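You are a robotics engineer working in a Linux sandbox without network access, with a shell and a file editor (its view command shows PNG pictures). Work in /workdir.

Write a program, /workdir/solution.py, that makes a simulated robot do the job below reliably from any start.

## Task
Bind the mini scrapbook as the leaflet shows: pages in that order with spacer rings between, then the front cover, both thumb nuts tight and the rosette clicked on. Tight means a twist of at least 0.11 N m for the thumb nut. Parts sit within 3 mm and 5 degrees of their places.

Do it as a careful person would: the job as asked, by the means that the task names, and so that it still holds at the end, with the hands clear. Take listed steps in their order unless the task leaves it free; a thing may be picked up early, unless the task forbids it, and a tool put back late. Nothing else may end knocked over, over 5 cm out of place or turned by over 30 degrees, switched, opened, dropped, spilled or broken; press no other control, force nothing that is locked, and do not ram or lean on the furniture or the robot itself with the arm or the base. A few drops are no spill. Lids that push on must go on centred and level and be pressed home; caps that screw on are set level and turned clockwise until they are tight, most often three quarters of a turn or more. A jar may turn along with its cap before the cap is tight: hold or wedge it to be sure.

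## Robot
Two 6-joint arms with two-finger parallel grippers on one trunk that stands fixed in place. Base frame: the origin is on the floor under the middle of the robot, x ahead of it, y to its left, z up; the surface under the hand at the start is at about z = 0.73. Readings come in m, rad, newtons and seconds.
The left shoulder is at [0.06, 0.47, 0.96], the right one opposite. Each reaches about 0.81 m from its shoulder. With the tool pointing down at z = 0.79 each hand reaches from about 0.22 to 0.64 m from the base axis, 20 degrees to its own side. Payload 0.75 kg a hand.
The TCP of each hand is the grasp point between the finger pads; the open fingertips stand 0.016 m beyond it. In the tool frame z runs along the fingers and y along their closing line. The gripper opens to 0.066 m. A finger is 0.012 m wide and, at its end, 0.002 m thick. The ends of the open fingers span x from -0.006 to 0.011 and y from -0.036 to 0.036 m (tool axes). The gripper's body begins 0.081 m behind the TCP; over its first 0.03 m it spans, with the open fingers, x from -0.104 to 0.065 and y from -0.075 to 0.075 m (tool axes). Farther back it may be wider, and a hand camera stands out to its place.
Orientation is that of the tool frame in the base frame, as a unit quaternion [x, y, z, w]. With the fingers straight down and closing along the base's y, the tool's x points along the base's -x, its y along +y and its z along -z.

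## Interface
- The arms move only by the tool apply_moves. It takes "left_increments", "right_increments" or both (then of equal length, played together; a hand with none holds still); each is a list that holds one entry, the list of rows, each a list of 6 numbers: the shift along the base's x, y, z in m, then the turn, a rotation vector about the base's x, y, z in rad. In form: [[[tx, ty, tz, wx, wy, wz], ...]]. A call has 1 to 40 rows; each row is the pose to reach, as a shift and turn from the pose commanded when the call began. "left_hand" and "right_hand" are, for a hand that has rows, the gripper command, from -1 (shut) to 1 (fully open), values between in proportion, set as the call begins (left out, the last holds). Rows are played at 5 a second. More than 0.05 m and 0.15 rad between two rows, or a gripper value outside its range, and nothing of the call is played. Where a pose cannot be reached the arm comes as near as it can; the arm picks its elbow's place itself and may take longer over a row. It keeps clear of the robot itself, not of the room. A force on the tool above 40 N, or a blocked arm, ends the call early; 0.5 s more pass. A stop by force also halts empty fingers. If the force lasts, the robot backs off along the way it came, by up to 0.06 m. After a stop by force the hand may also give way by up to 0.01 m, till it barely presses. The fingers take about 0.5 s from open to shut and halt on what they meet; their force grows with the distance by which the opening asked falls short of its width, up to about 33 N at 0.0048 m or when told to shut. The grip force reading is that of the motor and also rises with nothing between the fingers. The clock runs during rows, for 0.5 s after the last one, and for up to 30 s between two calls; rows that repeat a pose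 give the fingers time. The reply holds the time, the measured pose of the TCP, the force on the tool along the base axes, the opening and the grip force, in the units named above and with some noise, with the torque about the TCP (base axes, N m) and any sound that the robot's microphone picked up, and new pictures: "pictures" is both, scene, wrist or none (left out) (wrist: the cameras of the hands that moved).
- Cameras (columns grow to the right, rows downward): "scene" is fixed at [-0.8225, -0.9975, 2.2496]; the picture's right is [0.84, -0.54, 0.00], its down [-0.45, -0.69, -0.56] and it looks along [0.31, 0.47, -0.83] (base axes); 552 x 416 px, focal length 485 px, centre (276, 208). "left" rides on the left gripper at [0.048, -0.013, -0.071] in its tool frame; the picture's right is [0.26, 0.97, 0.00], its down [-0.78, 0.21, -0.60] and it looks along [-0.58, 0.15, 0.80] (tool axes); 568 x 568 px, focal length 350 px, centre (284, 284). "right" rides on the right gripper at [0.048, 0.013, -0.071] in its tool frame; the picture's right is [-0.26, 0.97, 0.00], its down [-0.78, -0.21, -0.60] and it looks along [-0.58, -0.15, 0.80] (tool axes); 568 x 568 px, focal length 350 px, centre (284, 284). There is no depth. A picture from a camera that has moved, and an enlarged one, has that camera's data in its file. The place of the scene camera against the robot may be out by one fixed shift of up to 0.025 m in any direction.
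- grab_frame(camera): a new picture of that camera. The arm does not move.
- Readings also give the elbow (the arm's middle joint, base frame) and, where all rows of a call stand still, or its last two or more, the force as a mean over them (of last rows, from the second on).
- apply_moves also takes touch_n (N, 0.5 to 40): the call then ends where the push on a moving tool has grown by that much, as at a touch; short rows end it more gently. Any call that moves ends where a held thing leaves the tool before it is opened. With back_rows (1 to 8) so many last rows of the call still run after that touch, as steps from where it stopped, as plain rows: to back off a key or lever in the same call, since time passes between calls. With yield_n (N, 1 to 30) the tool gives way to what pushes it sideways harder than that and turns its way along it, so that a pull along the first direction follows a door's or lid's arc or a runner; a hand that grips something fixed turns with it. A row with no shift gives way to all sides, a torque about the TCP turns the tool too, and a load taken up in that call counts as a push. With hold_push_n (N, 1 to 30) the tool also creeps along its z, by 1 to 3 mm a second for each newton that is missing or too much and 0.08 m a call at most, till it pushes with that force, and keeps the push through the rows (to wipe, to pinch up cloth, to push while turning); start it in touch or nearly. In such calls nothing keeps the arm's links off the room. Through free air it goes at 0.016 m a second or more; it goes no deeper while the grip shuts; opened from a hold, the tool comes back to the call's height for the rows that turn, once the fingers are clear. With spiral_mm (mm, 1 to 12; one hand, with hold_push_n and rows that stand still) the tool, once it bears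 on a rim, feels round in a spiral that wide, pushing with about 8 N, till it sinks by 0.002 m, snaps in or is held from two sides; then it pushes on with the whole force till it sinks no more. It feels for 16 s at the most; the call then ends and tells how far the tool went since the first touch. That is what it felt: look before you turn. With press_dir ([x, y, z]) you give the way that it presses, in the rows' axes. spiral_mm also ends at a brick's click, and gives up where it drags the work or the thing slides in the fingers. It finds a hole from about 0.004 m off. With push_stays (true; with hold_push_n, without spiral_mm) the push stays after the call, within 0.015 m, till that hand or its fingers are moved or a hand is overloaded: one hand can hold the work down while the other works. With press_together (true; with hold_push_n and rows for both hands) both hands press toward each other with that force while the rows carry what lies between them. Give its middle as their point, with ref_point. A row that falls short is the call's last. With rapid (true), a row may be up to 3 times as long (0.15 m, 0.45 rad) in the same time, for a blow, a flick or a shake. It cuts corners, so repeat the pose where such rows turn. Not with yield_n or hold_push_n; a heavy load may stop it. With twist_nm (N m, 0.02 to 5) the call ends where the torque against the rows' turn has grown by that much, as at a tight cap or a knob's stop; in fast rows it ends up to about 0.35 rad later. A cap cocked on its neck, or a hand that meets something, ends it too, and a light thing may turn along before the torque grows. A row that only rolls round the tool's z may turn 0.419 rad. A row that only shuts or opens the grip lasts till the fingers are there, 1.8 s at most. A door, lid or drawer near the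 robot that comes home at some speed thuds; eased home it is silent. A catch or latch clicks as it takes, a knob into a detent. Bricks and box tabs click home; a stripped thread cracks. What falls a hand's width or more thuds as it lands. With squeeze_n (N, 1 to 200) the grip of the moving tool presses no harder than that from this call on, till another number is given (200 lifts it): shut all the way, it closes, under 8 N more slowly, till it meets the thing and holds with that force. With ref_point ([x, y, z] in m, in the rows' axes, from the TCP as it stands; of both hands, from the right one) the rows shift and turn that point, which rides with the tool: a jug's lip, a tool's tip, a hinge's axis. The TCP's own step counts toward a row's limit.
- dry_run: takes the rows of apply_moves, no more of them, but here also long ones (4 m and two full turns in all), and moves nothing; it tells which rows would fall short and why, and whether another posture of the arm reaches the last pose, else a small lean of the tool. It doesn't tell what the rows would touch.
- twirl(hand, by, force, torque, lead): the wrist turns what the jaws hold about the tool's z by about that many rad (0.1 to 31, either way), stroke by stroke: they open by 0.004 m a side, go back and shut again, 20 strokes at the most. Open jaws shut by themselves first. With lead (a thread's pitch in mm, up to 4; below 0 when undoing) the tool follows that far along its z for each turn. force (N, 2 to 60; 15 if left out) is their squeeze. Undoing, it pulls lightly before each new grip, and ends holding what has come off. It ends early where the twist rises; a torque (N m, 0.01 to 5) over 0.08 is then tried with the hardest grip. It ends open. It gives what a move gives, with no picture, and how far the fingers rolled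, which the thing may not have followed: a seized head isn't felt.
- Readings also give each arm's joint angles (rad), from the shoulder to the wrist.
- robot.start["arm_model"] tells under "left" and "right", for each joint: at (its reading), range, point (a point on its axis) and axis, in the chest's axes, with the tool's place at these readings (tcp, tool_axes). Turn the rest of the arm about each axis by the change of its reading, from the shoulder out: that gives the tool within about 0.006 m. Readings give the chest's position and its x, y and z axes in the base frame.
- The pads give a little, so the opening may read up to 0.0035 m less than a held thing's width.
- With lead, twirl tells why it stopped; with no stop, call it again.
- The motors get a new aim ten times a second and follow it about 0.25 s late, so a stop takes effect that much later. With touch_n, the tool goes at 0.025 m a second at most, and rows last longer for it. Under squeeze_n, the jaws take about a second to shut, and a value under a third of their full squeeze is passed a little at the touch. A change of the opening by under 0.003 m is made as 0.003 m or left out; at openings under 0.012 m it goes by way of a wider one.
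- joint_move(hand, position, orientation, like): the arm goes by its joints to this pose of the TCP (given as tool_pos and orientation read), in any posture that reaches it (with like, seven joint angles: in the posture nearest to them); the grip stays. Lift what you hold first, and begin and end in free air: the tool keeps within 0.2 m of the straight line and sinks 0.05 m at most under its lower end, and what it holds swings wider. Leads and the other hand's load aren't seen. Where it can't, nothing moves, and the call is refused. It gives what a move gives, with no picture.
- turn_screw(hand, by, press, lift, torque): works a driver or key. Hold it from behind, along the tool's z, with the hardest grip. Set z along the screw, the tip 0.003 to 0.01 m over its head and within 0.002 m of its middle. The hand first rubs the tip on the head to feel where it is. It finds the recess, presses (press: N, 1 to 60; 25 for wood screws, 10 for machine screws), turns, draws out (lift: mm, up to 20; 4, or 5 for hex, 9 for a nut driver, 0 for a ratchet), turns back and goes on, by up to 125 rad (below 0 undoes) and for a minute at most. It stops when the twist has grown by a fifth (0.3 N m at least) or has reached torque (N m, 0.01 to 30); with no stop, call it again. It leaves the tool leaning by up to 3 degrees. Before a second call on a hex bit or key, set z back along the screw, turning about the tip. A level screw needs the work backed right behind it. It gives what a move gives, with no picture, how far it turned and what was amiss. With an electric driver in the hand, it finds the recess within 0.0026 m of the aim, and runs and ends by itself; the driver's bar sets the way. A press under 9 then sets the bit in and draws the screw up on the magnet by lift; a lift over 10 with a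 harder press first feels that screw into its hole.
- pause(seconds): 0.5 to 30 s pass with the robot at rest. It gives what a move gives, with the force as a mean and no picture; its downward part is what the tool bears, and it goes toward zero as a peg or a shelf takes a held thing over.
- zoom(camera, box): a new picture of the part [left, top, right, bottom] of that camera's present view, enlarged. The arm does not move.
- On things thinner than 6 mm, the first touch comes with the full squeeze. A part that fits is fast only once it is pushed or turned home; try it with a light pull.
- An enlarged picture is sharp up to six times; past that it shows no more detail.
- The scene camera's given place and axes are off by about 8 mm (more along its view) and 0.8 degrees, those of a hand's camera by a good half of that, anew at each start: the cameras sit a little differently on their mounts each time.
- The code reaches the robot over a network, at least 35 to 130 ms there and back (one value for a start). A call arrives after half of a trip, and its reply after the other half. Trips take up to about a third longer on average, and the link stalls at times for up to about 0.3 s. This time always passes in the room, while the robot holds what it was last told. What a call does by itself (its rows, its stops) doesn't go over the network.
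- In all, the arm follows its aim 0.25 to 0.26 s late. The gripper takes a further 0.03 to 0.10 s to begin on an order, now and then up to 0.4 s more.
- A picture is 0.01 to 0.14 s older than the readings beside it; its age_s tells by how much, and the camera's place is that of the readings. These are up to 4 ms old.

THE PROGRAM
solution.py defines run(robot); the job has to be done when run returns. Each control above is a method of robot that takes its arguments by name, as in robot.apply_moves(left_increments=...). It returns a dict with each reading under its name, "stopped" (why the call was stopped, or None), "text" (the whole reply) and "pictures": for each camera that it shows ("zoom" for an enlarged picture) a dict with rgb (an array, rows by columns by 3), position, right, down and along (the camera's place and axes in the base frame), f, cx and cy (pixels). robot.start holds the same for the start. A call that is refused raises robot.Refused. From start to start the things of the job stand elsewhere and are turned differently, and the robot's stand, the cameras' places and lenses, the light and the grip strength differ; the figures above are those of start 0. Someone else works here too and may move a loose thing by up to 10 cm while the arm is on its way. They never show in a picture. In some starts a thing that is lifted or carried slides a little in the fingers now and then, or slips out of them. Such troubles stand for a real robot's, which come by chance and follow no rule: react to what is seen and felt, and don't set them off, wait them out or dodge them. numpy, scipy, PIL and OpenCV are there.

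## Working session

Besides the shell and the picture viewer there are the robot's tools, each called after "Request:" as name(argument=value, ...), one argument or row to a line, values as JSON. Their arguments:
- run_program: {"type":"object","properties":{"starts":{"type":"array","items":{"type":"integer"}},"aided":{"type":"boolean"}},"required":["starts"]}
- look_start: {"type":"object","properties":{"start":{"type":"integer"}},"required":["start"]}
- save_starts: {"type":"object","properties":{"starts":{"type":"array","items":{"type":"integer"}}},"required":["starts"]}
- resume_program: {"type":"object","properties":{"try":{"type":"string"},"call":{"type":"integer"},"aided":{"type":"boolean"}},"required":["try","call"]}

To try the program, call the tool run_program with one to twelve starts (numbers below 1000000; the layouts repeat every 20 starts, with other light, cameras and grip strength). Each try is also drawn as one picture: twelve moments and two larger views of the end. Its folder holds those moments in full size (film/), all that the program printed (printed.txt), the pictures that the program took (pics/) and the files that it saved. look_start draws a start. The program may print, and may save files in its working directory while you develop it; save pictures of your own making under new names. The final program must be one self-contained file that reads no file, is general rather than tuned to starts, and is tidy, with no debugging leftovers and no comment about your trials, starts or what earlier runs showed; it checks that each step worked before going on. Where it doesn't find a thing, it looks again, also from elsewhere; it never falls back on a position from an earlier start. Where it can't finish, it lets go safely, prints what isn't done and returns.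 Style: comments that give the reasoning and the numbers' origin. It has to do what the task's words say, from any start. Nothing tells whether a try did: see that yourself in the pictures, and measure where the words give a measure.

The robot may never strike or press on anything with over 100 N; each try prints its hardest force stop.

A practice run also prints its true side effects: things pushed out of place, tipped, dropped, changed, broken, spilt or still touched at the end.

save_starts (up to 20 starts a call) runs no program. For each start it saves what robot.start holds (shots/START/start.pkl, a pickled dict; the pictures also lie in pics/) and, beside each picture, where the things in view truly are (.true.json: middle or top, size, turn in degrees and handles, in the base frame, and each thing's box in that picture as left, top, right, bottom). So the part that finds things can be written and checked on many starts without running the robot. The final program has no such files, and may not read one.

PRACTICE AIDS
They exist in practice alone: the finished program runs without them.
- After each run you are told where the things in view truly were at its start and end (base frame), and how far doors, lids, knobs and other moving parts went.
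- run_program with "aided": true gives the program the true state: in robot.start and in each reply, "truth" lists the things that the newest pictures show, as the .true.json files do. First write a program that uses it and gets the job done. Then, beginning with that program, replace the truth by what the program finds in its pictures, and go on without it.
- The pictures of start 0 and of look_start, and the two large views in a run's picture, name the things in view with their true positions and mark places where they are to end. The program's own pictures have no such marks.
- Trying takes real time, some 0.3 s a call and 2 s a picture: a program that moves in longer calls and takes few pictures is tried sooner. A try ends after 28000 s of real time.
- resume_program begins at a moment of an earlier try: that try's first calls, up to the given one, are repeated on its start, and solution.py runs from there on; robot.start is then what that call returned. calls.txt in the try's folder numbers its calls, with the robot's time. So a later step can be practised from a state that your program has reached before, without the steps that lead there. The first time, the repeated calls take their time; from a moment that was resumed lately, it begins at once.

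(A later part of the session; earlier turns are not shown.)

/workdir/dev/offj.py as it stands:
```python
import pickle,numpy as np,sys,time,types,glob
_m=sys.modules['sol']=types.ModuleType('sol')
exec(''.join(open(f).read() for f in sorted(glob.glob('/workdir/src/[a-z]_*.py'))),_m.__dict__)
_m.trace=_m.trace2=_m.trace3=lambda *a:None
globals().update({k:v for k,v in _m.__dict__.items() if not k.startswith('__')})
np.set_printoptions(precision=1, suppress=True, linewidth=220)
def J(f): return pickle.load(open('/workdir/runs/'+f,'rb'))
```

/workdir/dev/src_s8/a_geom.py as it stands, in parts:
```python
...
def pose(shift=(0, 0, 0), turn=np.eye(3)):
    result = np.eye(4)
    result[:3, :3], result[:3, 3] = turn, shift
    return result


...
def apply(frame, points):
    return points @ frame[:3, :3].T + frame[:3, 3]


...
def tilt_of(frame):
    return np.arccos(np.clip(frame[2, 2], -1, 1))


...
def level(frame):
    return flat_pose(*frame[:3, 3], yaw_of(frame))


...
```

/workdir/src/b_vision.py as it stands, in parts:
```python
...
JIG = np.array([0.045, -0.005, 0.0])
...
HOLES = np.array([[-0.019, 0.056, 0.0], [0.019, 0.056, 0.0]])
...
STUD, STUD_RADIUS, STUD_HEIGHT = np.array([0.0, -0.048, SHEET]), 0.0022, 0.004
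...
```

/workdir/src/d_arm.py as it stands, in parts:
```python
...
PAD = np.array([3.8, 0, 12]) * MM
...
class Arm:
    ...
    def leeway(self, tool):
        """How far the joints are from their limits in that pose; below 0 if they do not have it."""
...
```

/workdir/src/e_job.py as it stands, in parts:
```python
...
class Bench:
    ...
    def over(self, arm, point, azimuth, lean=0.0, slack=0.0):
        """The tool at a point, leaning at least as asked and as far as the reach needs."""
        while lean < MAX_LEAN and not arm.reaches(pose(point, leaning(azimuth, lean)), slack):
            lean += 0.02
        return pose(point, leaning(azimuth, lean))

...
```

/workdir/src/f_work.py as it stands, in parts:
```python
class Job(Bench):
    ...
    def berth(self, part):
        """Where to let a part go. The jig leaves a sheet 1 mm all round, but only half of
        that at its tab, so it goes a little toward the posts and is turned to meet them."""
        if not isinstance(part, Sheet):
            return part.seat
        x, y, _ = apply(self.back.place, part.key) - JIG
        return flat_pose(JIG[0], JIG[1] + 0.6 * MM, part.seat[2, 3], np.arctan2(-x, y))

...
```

Request:
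run_program(
  starts=[100,101,102,106,107,109,110,113,115,116,118,119],
  aided=true,
)

```text
start 100: the program ran to its end; ended at 991 s after 803 calls; force stops 0; side effects: none; picture: runs/036_start100/film.png
truly, at the start (base frame, m): photo page middle [0.433, -0.22, 0.759], turned -90.0 degrees; spacer ring middle [0.333, 0.3, 0.757], turned -90.0 degrees; spacer ring middle [0.333, -0.34, 0.757], turned -90.0 degrees; photo page middle [0.533, 0.17, 0.759], turned -90.0 degrees; spacer ring middle [0.383, 0.3, 0.757], turned -90.0 degrees; spacer ring middle [0.383, -0.34, 0.757], turned -90.0 degrees; photo page middle [0.333, -0.22, 0.759], turned -90.0 degrees; spacer ring middle [0.433, 0.3, 0.757], turned -90.0 degrees; spacer ring middle [0.433, -0.34, 0.757], turned -90.0 degrees; photo page middle [0.333, 0.17, 0.759], turned -90.0 degrees; spacer ring middle [0.483, -0.34, 0.757], turned -90.0 degrees; photo page middle [0.533, -0.22, 0.759], turned -90.0 degrees; spacer ring middle [0.533, -0.34, 0.757], turned -90.0 degrees; front cover middle [0.433, 0.17, 0.758], turned -90.0 degrees; thumb nut middle [0.358, 0.045, 0.753], turned 90.0 degrees; thumb nut middle [0.34, -0.013, 0.753], turned 114.0 degrees
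truly, at the end (base frame, m): photo page middle [0.478, -0.025, 0.755], turned -89.0 degrees; photo page middle [0.477, -0.024, 0.764], turned -90.0 degrees; photo page middle [0.477, -0.024, 0.773], turned -90.0 degrees; photo page middle [0.477, -0.024, 0.782], turned -90.0 degrees; photo page middle [0.476, -0.024, 0.791], turned -90.0 degrees; front cover middle [0.478, -0.025, 0.799], turned -89.0 degrees; snap rosette middle [0.478, -0.073, 0.808], turned 87.0 degrees; binding board middle [0.433, -0.02, 0.744], turned -90.0 degrees; back cover middle [0.477, -0.025, 0.778], turned -90.0 degrees; pink baby t-shirt middle [0.66, -0.566, 0.752], its own corners (two of the hem, then the upper outer ends) [[0.707, -0.593, 0.732], [0.647, -0.623, 0.732], [0.612, -0.595, 0.731], [0.738, -0.499, 0.731]], the middle of its top edge [0.631, -0.573, 0.76], 28% lying open
bound
cpu 43 MB 148 real 2788

start 101: the program ran to its end; ended at 890 s after 754 calls; force stops 0; side effects: none; picture: runs/036_start101/film.png
truly, at the start (base frame, m): photo page middle [0.383, -0.27, 0.759], turned -90.0 degrees; spacer ring middle [0.283, 0.25, 0.757], turned -90.0 degrees; spacer ring middle [0.283, -0.39, 0.757], turned -90.0 degrees; photo page middle [0.483, 0.12, 0.759], turned -90.0 degrees; spacer ring middle [0.333, 0.25, 0.757], turned -90.0 degrees; spacer ring middle [0.333, -0.39, 0.757], turned -90.0 degrees; photo page middle [0.283, -0.27, 0.759], turned -90.0 degrees; spacer ring middle [0.383, 0.25, 0.757], turned -90.0 degrees; spacer ring middle [0.383, -0.39, 0.757], turned -90.0 degrees; photo page middle [0.283, 0.12, 0.759], turned -90.0 degrees; spacer ring middle [0.433, 0.25, 0.757], turned -90.0 degrees; spacer ring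 middle [0.433, -0.39, 0.757], turned -90.0 degrees; photo page middle [0.483, -0.27, 0.759], turned -90.0 degrees; spacer ring middle [0.483, -0.39, 0.757], turned -90.0 degrees; front cover middle [0.383, 0.12, 0.758], turned -90.0 degrees; snap rosette middle [0.29, -0.14, 0.757], turned -81.0 degrees
truly, at the end (base frame, m): photo page middle [0.428, -0.075, 0.755], turned -91.0 degrees; photo page middle [0.426, -0.075, 0.764], turned -91.0 degrees; photo page middle [0.426, -0.075, 0.773], turned -92.0 degrees; photo page middle [0.427, -0.075, 0.782], turned -91.0 degrees; photo page middle [0.425, -0.075, 0.791], turned -92.0 degrees; front cover middle [0.425, -0.075, 0.799], turned -92.0 degrees; snap rosette middle [0.424, -0.123, 0.808], turned -130.0 degrees; binding board middle [0.383, -0.07, 0.744], turned -90.0 degrees; back cover middle [0.428, -0.076, 0.778], turned -90.0 degrees; pink baby t-shirt middle [0.61, -0.616, 0.752], its own corners (two of the hem, then the upper outer ends) [[0.657, -0.643, 0.732], [0.597, -0.673, 0.732], [0.562, -0.645, 0.731], [0.688, -0.549, 0.731]], the middle of its top edge [0.581, -0.623, 0.76], 28% lying open; mini scrapbook leaflet middle [0.672, -0.135, 0.863], turned -84.0 degrees
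bound
cpu 39 MB 149 real 2383

start 102: the program ran to its end; ended at 979 s after 811 calls; force stops 0; side effects: none; picture: runs/036_start102/film.png
truly, at the start (base frame, m): photo page middle [0.383, -0.219, 0.759], turned -90.0 degrees; spacer ring middle [0.283, -0.34, 0.757], turned -90.0 degrees; photo page middle [0.483, 0.171, 0.759], turned -90.0 degrees; spacer ring middle [0.333, 0.3, 0.757], turned -90.0 degrees; spacer ring middle [0.333, -0.34, 0.757], turned -90.0 degrees; photo page middle [0.283, -0.219, 0.759], turned -90.0 degrees; spacer ring middle [0.383, 0.3, 0.757], turned -90.0 degrees; spacer ring middle [0.383, -0.34, 0.757], turned -90.0 degrees; photo page middle [0.283, 0.171, 0.759], turned -90.0 degrees; spacer ring middle [0.433, 0.3, 0.757], turned -90.0 degrees; spacer ring middle [0.433, -0.34, 0.757], turned -90.0 degrees; photo page middle [0.483, -0.219, 0.759], turned -90.0 degrees; spacer ring middle [0.483, -0.34, 0.757], turned -90.0 degrees; front cover middle [0.383, 0.17, 0.758], turned -90.0 degrees; thumb nut middle [0.308, 0.045, 0.753], turned 90.0 degrees; thumb nut middle [0.292, -0.011, 0.753], turned 71.0 degrees
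truly, at the end (base frame, m): photo page middle [0.428, -0.025, 0.755], turned -91.0 degrees; photo page middle [0.427, -0.024, 0.764], turned -91.0 degrees; photo page middle [0.427, -0.024, 0.773], turned -91.0 degrees; photo page middle [0.427, -0.024, 0.782], turned -91.0 degrees; photo page middle [0.427, -0.024, 0.791], turned -91.0 degrees; front cover middle [0.427, -0.024, 0.799], turned -91.0 degrees; thumb nut middle [0.447, 0.031, 0.804], turned 69.0 degrees; snap rosette middle [0.426, -0.072, 0.808], turned 40.0 degrees; pink baby t-shirt middle [0.61, -0.566, 0.752], its own corners (two of the hem, then the upper outer ends) [[0.657, -0.593, 0.732], [0.597, -0.623, 0.732], [0.562, -0.595, 0.731], [0.689, -0.499, 0.731]], the middle of its top edge [0.581, -0.573, 0.76], 28% lying open; binding board middle [0.383, -0.02, 0.744], turned -90.0 degrees; back cover middle [0.428, -0.025, 0.778], turned -91.0 degrees
bound
cpu 43 MB 148 real 2454

start 106: the program ran to its end; ended at 1112 s after 905 calls; force stops 0; side effects: none; picture: runs/036_start106/film.png
truly, at the start (base frame, m): photo page middle [0.483, -0.27, 0.759], turned -90.0 degrees; spacer ring middle [0.383, 0.25, 0.757], turned -90.0 degrees; spacer ring middle [0.383, -0.39, 0.757], turned -90.0 degrees; photo page middle [0.583, 0.12, 0.759], turned -90.0 degrees; spacer ring middle [0.433, 0.25, 0.757], turned -90.0 degrees; spacer ring middle [0.433, -0.39, 0.757], turned -90.0 degrees; photo page middle [0.383, -0.27, 0.759], turned -90.0 degrees; spacer ring middle [0.483, -0.39, 0.757], turned -90.0 degrees; photo page middle [0.383, 0.12, 0.759], turned -90.0 degrees; spacer ring middle [0.533, -0.39, 0.757], turned -90.0 degrees; photo page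 middle [0.583, -0.27, 0.759], turned -90.0 degrees; spacer ring middle [0.583, 0.25, 0.757], turned -90.0 degrees; spacer ring middle [0.583, -0.39, 0.757], turned -90.0 degrees; front cover middle [0.483, 0.12, 0.758], turned -90.0 degrees; thumb nut middle [0.391, 0.008, 0.753], turned 1.0 degrees; thumb nut middle [0.408, -0.065, 0.753], turned 90.0 degrees
truly, at the end (base frame, m): photo page middle [0.528, -0.075, 0.755], turned -90.0 degrees; photo page middle [0.53, -0.074, 0.764], turned -88.0 degrees; photo page middle [0.53, -0.074, 0.773], turned -87.0 degrees; photo page middle [0.527, -0.074, 0.782], turned -90.0 degrees; photo page middle [0.527, -0.074, 0.791], turned -89.0 degrees; front cover middle [0.528, -0.076, 0.799], turned -90.0 degrees; thumb nut middle [0.508, -0.019, 0.804], turned -49.0 degrees; thumb nut middle [0.546, -0.019, 0.804], turned 38.0 degrees; snap rosette middle [0.529, -0.123, 0.808], turned 88.0 degrees; binding board middle [0.483, -0.07, 0.744], turned -90.0 degrees; back cover middle [0.528, -0.075, 0.778], turned -89.0 degrees
bound
cpu 54 MB 147 real 3886

start 107: the program ran to its end; ended at 955 s after 794 calls; force stops 0; side effects: none; picture: runs/036_start107/film.png
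truly, at the start (base frame, m): photo page middle [0.383, -0.22, 0.759], turned -90.0 degrees; spacer ring middle [0.283, 0.3, 0.757], turned -90.0 degrees; spacer ring middle [0.283, -0.34, 0.757], turned -90.0 degrees; photo page middle [0.483, 0.17, 0.759], turned -90.0 degrees; spacer ring middle [0.333, 0.3, 0.757], turned -90.0 degrees; spacer ring middle [0.333, -0.34, 0.757], turned -90.0 degrees; photo page middle [0.283, -0.22, 0.759], turned -90.0 degrees; spacer ring middle [0.383, 0.3, 0.757], turned -90.0 degrees; spacer ring middle [0.383, -0.34, 0.757], turned -90.0 degrees; photo page middle [0.283, 0.17, 0.759], turned -90.0 degrees; spacer ring middle [0.433, -0.34, 0.757], turned -90.0 degrees; photo page middle [0.483, -0.22, 0.759], turned -90.0 degrees; spacer ring middle [0.483, 0.3, 0.757], turned -90.0 degrees; spacer ring middle [0.483, -0.34, 0.757], turned -90.0 degrees; front cover middle [0.383, 0.17, 0.758], turned -90.0 degrees; thumb nut middle [0.308, 0.045, 0.753], turned 90.0 degrees
truly, at the end (base frame, m): photo page middle [0.428, -0.026, 0.755], turned -90.0 degrees; photo page middle [0.428, -0.024, 0.764], turned -90.0 degrees; photo page middle [0.428, -0.025, 0.773], turned -90.0 degrees; photo page middle [0.428, -0.024, 0.782], turned -90.0 degrees; photo page middle [0.428, -0.025, 0.791], turned -90.0 degrees; front cover middle [0.427, -0.025, 0.799], turned -90.0 degrees; snap rosette middle [0.427, -0.073, 0.808], turned 86.0 degrees; binding board middle [0.383, -0.02, 0.744], turned -90.0 degrees; back cover middle [0.427, -0.026, 0.778], turned -90.0 degrees; pink baby t-shirt middle [0.61, -0.566, 0.752], its own corners (two of the hem, then the upper outer ends) [[0.657, -0.593, 0.732], [0.597, -0.623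, 0.732], [0.562, -0.595, 0.731], [0.688, -0.499, 0.731]], the middle of its top edge [0.581, -0.573, 0.76], 28% lying open
bound
cpu 41 MB 145 real 2359

start 109: the program ran to its end; ended at 1115 s after 874 calls; force stops 0; side effects: none; picture: runs/036_start109/film.png
truly, at the start (base frame, m): photo page middle [0.483, -0.27, 0.759], turned -90.0 degrees; spacer ring middle [0.383, 0.25, 0.757], turned -90.0 degrees; spacer ring middle [0.383, -0.39, 0.757], turned -90.0 degrees; photo page middle [0.583, 0.12, 0.759], turned -90.0 degrees; spacer ring middle [0.433, 0.25, 0.757], turned -90.0 degrees; spacer ring middle [0.433, -0.39, 0.757], turned -90.0 degrees; photo page middle [0.383, -0.27, 0.759], turned -90.0 degrees; spacer ring middle [0.483, -0.39, 0.757], turned -90.0 degrees; photo page middle [0.383, 0.12, 0.759], turned -90.0 degrees; spacer ring middle [0.533, 0.25, 0.757], turned -90.0 degrees; spacer ring middle [0.533, -0.39, 0.757], turned -90.0 degrees; photo page middle [0.583, -0.27, 0.759], turned -90.0 degrees; spacer ring middle [0.583, 0.25, 0.757], turned -90.0 degrees; spacer ring middle [0.583, -0.39, 0.757], turned -90.0 degrees; front cover middle [0.483, 0.12, 0.758], turned -90.0 degrees; thumb nut middle [0.408, -0.005, 0.753], turned 90.0 degrees
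truly, at the end (base frame, m): photo page middle [0.527, -0.075, 0.755], turned -91.0 degrees; photo page middle [0.528, -0.074, 0.764], turned -90.0 degrees; photo page middle [0.527, -0.075, 0.773], turned -90.0 degrees; photo page middle [0.527, -0.075, 0.782], turned -90.0 degrees; photo page middle [0.526, -0.074, 0.791], turned -90.0 degrees; front cover middle [0.528, -0.076, 0.799], turned -89.0 degrees; thumb nut middle [0.508, -0.02, 0.804], turned 51.0 degrees; snap rosette middle [0.529, -0.124, 0.808], turned -35.0 degrees; binding board middle [0.483, -0.07, 0.744], turned -90.0 degrees; back cover middle [0.527, -0.076, 0.778], turned -90.0 degrees
bound
cpu 41 MB 148 real 3763

start 110: the program ran to its end; ended at 1014 s after 827 calls; force stops 0; side effects: none; picture: runs/036_start110/film.png
truly, at the start (base frame, m): photo page middle [0.433, -0.27, 0.759], turned -90.0 degrees; spacer ring middle [0.333, 0.25, 0.757], turned -90.0 degrees; photo page middle [0.533, 0.12, 0.759], turned -90.0 degrees; spacer ring middle [0.383, 0.25, 0.757], turned -90.0 degrees; spacer ring middle [0.383, -0.39, 0.757], turned -90.0 degrees; photo page middle [0.333, -0.27, 0.759], turned -90.0 degrees; spacer ring middle [0.433, 0.25, 0.757], turned -90.0 degrees; spacer ring middle [0.433, -0.39, 0.757], turned -90.0 degrees; photo page middle [0.333, 0.12, 0.759], turned -90.0 degrees; spacer ring middle [0.483, -0.39, 0.757], turned -90.0 degrees; photo page middle [0.533, -0.27, 0.759], turned -90.0 degrees; spacer ring middle [0.533, 0.25, 0.757], turned -90.0 degrees; spacer ring middle [0.533, -0.39, 0.757], turned -90.0 degrees; front cover middle [0.433, 0.12, 0.758], turned -90.0 degrees; thumb nut middle [0.358, -0.005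, 0.753], turned 90.0 degrees; thumb nut middle [0.358, -0.065, 0.753], turned 90.0 degrees
truly, at the end (base frame, m): photo page middle [0.478, -0.075, 0.755], turned -89.0 degrees; photo page middle [0.479, -0.074, 0.764], turned -89.0 degrees; photo page middle [0.479, -0.074, 0.773], turned -88.0 degrees; photo page middle [0.477, -0.074, 0.782], turned -89.0 degrees; photo page middle [0.477, -0.074, 0.791], turned -89.0 degrees; front cover middle [0.478, -0.075, 0.799], turned -88.0 degrees; thumb nut middle [0.457, -0.02, 0.804], turned 28.0 degrees; snap rosette middle [0.48, -0.123, 0.808], turned 27.0 degrees; binding board middle [0.433, -0.07, 0.744], turned -90.0 degrees; back cover middle [0.478, -0.075, 0.778], turned -89.0 degrees; pink baby t-shirt middle [0.66, -0.616, 0.752], its own corners (two of the hem, then the upper outer ends) [[0.707, -0.643, 0.732], [0.647, -0.673, 0.732], [0.612, -0.645, 0.731], [0.738, -0.549, 0.731]], the middle of its top edge [0.631, -0.623, 0.76], 28% lying open
bound
cpu 45 MB 147 real 3185

start 113: the program ran to its end; ended at 956 s after 792 calls; force stops 0; side effects: none; picture: runs/036_start113/film.png
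truly, at the start (base frame, m): photo page middle [0.383, -0.22, 0.759], turned -90.0 degrees; spacer ring middle [0.283, -0.34, 0.757], turned -90.0 degrees; photo page middle [0.483, 0.17, 0.759], turned -90.0 degrees; spacer ring middle [0.333, -0.34, 0.757], turned -90.0 degrees; photo page middle [0.283, -0.22, 0.759], turned -90.0 degrees; spacer ring middle [0.383, 0.3, 0.757], turned -90.0 degrees; spacer ring middle [0.383, -0.34, 0.757], turned -90.0 degrees; photo page middle [0.283, 0.17, 0.759], turned -90.0 degrees; spacer ring middle [0.433, 0.3, 0.757], turned -90.0 degrees; spacer ring middle [0.433, -0.34, 0.757], turned -90.0 degrees; photo page middle [0.483, -0.22, 0.759], turned -90.0 degrees; spacer ring middle [0.483, 0.3, 0.757], turned -90.0 degrees; spacer ring middle [0.483, -0.34, 0.757], turned -90.0 degrees; front cover middle [0.383, 0.17, 0.758], turned -90.0 degrees; thumb nut middle [0.291, 0.063, 0.753], turned 73.0 degrees; thumb nut middle [0.308, -0.015, 0.753], turned 90.0 degrees
truly, at the end (base frame, m): photo page middle [0.428, -0.025, 0.755], turned -90.0 degrees; photo page middle [0.428, -0.024, 0.764], turned -90.0 degrees; photo page middle [0.428, -0.024, 0.773], turned -90.0 degrees; photo page middle [0.428, -0.024, 0.782], turned -90.0 degrees; photo page middle [0.428, -0.024, 0.791], turned -90.0 degrees; front cover middle [0.427, -0.025, 0.799], turned -89.0 degrees; snap rosette middle [0.428, -0.073, 0.808], turned 70.0 degrees; pink baby t-shirt middle [0.61, -0.566, 0.752], its own corners (two of the hem, then the upper outer ends) [[0.657, -0.593, 0.732], [0.597, -0.623, 0.732], [0.562, -0.595, 0.731], [0.688, -0.499, 0.731]], the middle of its top edge [0.581, -0.573, 0.76], 28% lying open; binding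 board middle [0.383, -0.02, 0.744], turned -90.0 degrees; back cover middle [0.428, -0.025, 0.778], turned -90.0 degrees; mini scrapbook leaflet middle [0.67, -0.125, 0.863], turned -86.0 degrees
bound
cpu 41 MB 146 real 2358

start 115: the program ran to its end; ended at 1071 s after 856 calls; force stops 0; side effects: none; picture: runs/036_start115/film.png
truly, at the start (base frame, m): photo page middle [0.483, -0.22, 0.759], turned -90.0 degrees; spacer ring middle [0.383, 0.3, 0.757], turned -90.0 degrees; spacer ring middle [0.383, -0.34, 0.757], turned -90.0 degrees; photo page middle [0.583, 0.17, 0.759], turned -90.0 degrees; spacer ring middle [0.433, 0.3, 0.757], turned -90.0 degrees; spacer ring middle [0.433, -0.34, 0.757], turned -90.0 degrees; photo page middle [0.383, -0.22, 0.759], turned -90.0 degrees; spacer ring middle [0.483, -0.34, 0.757], turned -90.0 degrees; photo page middle [0.383, 0.17, 0.759], turned -90.0 degrees; spacer ring middle [0.533, 0.3, 0.757], turned -90.0 degrees; spacer ring middle [0.533, -0.34, 0.757], turned -90.0 degrees; photo page middle [0.583, -0.22, 0.759], turned -90.0 degrees; spacer ring middle [0.583, 0.3, 0.757], turned -90.0 degrees; spacer ring middle [0.583, -0.34, 0.757], turned -90.0 degrees; front cover middle [0.483, 0.17, 0.758], turned -90.0 degrees; thumb nut middle [0.408, 0.045, 0.753], turned 90.0 degrees
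truly, at the end (base frame, m): photo page middle [0.528, -0.025, 0.755], turned -89.0 degrees; photo page middle [0.527, -0.024, 0.764], turned -89.0 degrees; photo page middle [0.527, -0.025, 0.773], turned -88.0 degrees; photo page middle [0.527, -0.024, 0.782], turned -89.0 degrees; photo page middle [0.527, -0.024, 0.791], turned -89.0 degrees; front cover middle [0.526, -0.026, 0.799], turned -90.0 degrees; thumb nut middle [0.507, 0.03, 0.804], turned 42.0 degrees; snap rosette middle [0.526, -0.074, 0.808], turned -155.0 degrees; binding board middle [0.483, -0.02, 0.744], turned -90.0 degrees; back cover middle [0.527, -0.025, 0.778], turned -89.0 degrees
bound
cpu 47 MB 148 real 3613

start 116: the program ran to its end; ended at 1059 s after 828 calls; force stops 0; side effects: none; picture: runs/036_start116/film.png
truly, at the start (base frame, m): photo page middle [0.483, -0.27, 0.759], turned -90.0 degrees; spacer ring middle [0.383, 0.25, 0.757], turned -90.0 degrees; spacer ring middle [0.383, -0.39, 0.757], turned -90.0 degrees; photo page middle [0.583, 0.12, 0.759], turned -90.0 degrees; spacer ring middle [0.433, 0.25, 0.757], turned -90.0 degrees; spacer ring middle [0.433, -0.39, 0.757], turned -90.0 degrees; photo page middle [0.383, -0.27, 0.759], turned -90.0 degrees; spacer ring middle [0.483, -0.39, 0.757], turned -90.0 degrees; photo page middle [0.383, 0.12, 0.759], turned -90.0 degrees; spacer ring middle [0.533, 0.25, 0.757], turned -90.0 degrees; spacer ring middle [0.533, -0.39, 0.757], turned -90.0 degrees; photo page middle [0.583, -0.27, 0.759], turned -90.0 degrees; spacer ring middle [0.583, 0.25, 0.757], turned -90.0 degrees; spacer ring middle [0.583, -0.39, 0.757], turned -90.0 degrees; front cover middle [0.483, 0.12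, 0.758], turned -90.0 degrees; thumb nut middle [0.408, -0.005, 0.753], turned 90.0 degrees
truly, at the end (base frame, m): photo page middle [0.527, -0.075, 0.755], turned -91.0 degrees; photo page middle [0.528, -0.075, 0.764], turned -91.0 degrees; photo page middle [0.527, -0.075, 0.773], turned -90.0 degrees; photo page middle [0.527, -0.075, 0.782], turned -90.0 degrees; photo page middle [0.527, -0.074, 0.791], turned -90.0 degrees; front cover middle [0.527, -0.075, 0.799], turned -90.0 degrees; snap rosette middle [0.527, -0.123, 0.808], turned 42.0 degrees; binding board middle [0.483, -0.07, 0.744], turned -90.0 degrees; back cover middle [0.527, -0.075, 0.778], turned -90.0 degrees
bound
cpu 43 MB 148 real 3885

start 118: the program ran to its end; ended at 1055 s after 845 calls; force stops 0; side effects: none; picture: runs/036_start118/film.png
truly, at the start (base frame, m): photo page middle [0.433, -0.17, 0.759], turned -90.0 degrees; spacer ring middle [0.333, 0.35, 0.757], turned -90.0 degrees; spacer ring middle [0.333, -0.29, 0.757], turned -90.0 degrees; photo page middle [0.533, 0.22, 0.759], turned -90.0 degrees; spacer ring middle [0.383, 0.35, 0.757], turned -90.0 degrees; spacer ring middle [0.383, -0.29, 0.757], turned -90.0 degrees; photo page middle [0.333, -0.17, 0.759], turned -90.0 degrees; spacer ring middle [0.433, -0.29, 0.757], turned -90.0 degrees; photo page middle [0.333, 0.22, 0.759], turned -90.0 degrees; spacer ring middle [0.483, -0.29, 0.757], turned -90.0 degrees; photo page middle [0.533, -0.17, 0.759], turned -90.0 degrees; spacer ring middle [0.533, 0.35, 0.757], turned -90.0 degrees; spacer ring middle [0.533, -0.29, 0.757], turned -90.0 degrees; front cover middle [0.433, 0.22, 0.758], turned -90.0 degrees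; thumb nut middle [0.358, 0.095, 0.753], turned 90.0 degrees; thumb nut middle [0.358, 0.035, 0.753], turned 90.0 degrees
truly, at the end (base frame, m): photo page middle [0.478, 0.025, 0.755], turned -90.0 degrees; photo page middle [0.478, 0.025, 0.764], turned -90.0 degrees; photo page middle [0.477, 0.025, 0.773], turned -91.0 degrees; photo page middle [0.477, 0.026, 0.782], turned -91.0 degrees; photo page middle [0.477, 0.026, 0.791], turned -91.0 degrees; front cover middle [0.476, 0.025, 0.799], turned -91.0 degrees; thumb nut middle [0.459, 0.081, 0.804], turned 53.0 degrees; snap rosette middle [0.475, -0.023, 0.808], turned 93.0 degrees; pink baby t-shirt middle [0.66, -0.516, 0.752], its own corners (two of the hem, then the upper outer ends) [[0.707, -0.543, 0.732], [0.647, -0.573, 0.732], [0.612, -0.545, 0.731], [0.738, -0.449, 0.731]], the middle of its top edge [0.631, -0.523, 0.76], 28% lying open; binding board middle [0.433, 0.03, 0.744], turned -90.0 degrees; back cover middle [0.478, 0.025, 0.778], turned -91.0 degrees
bound
cpu 49 MB 147 real 2687

start 119: the program ran to its end; ended at 974 s after 836 calls; force stops 0; side effects: none; picture: runs/036_start119/film.png
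truly, at the start (base frame, m): photo page middle [0.383, -0.27, 0.759], turned -90.0 degrees; photo page middle [0.483, 0.12, 0.759], turned -90.0 degrees; spacer ring middle [0.333, 0.25, 0.757], turned -90.0 degrees; photo page middle [0.283, -0.27, 0.759], turned -90.0 degrees; spacer ring middle [0.383, 0.25, 0.757], turned -90.0 degrees; spacer ring middle [0.383, -0.39, 0.757], turned -90.0 degrees; photo page middle [0.283, 0.12, 0.759], turned -90.0 degrees; spacer ring middle [0.433, 0.25, 0.757], turned -90.0 degrees; spacer ring middle [0.433, -0.39, 0.757], turned -90.0 degrees; photo page middle [0.483, -0.27, 0.759], turned -90.0 degrees; spacer ring middle [0.483, -0.39, 0.757], turned -90.0 degrees; front cover middle [0.383, 0.12, 0.758], turned -90.0 degrees; thumb nut middle [0.308, -0.005, 0.753], turned 90.0 degrees; back cover middle [0.428, -0.075, 0.778], turned -90.0 degrees; binding board middle [0.383, -0.07, 0.744], turned -90.0 degrees; pink baby t-shirt middle [0.61, -0.616, 0.752], its own corners (two of the hem, then the upper outer ends) [[0.657, -0.643, 0.732], [0.597, -0.673, 0.732], [0.562, -0.645, 0.731], [0.688, -0.549, 0.731]], the middle of its top edge [0.581, -0.623, 0.76], 28% lying open
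truly, at the end (base frame, m): photo page middle [0.428, -0.075, 0.755], turned -91.0 degrees; photo page middle [0.426, -0.074, 0.764], turned -91.0 degrees; photo page middle [0.426, -0.075, 0.773], turned -92.0 degrees; photo page middle [0.425, -0.075, 0.782], turned -92.0 degrees; photo page middle [0.425, -0.075, 0.791], turned -92.0 degrees; front cover middle [0.429, -0.075, 0.799], turned -88.0 degrees; snap rosette middle [0.43, -0.123, 0.808], turned 85.0 degrees; binding board middle [0.383, -0.07, 0.744], turned -90.0 degrees; back cover middle [0.428, -0.075, 0.778], turned -90.0 degrees; pink baby t-shirt middle [0.61, -0.616, 0.752], its own corners (two of the hem, then the upper outer ends) [[0.657, -0.643, 0.732], [0.597, -0.673, 0.732], [0.562, -0.645, 0.731], [0.688, -0.549, 0.731]], the middle of its top edge [0.581, -0.623, 0.76], 28% lying open; mini scrapbook leaflet middle [0.716, -0.136, 0.863], turned -106.0 degrees
bound
cpu 41 MB 149 real 2645
```

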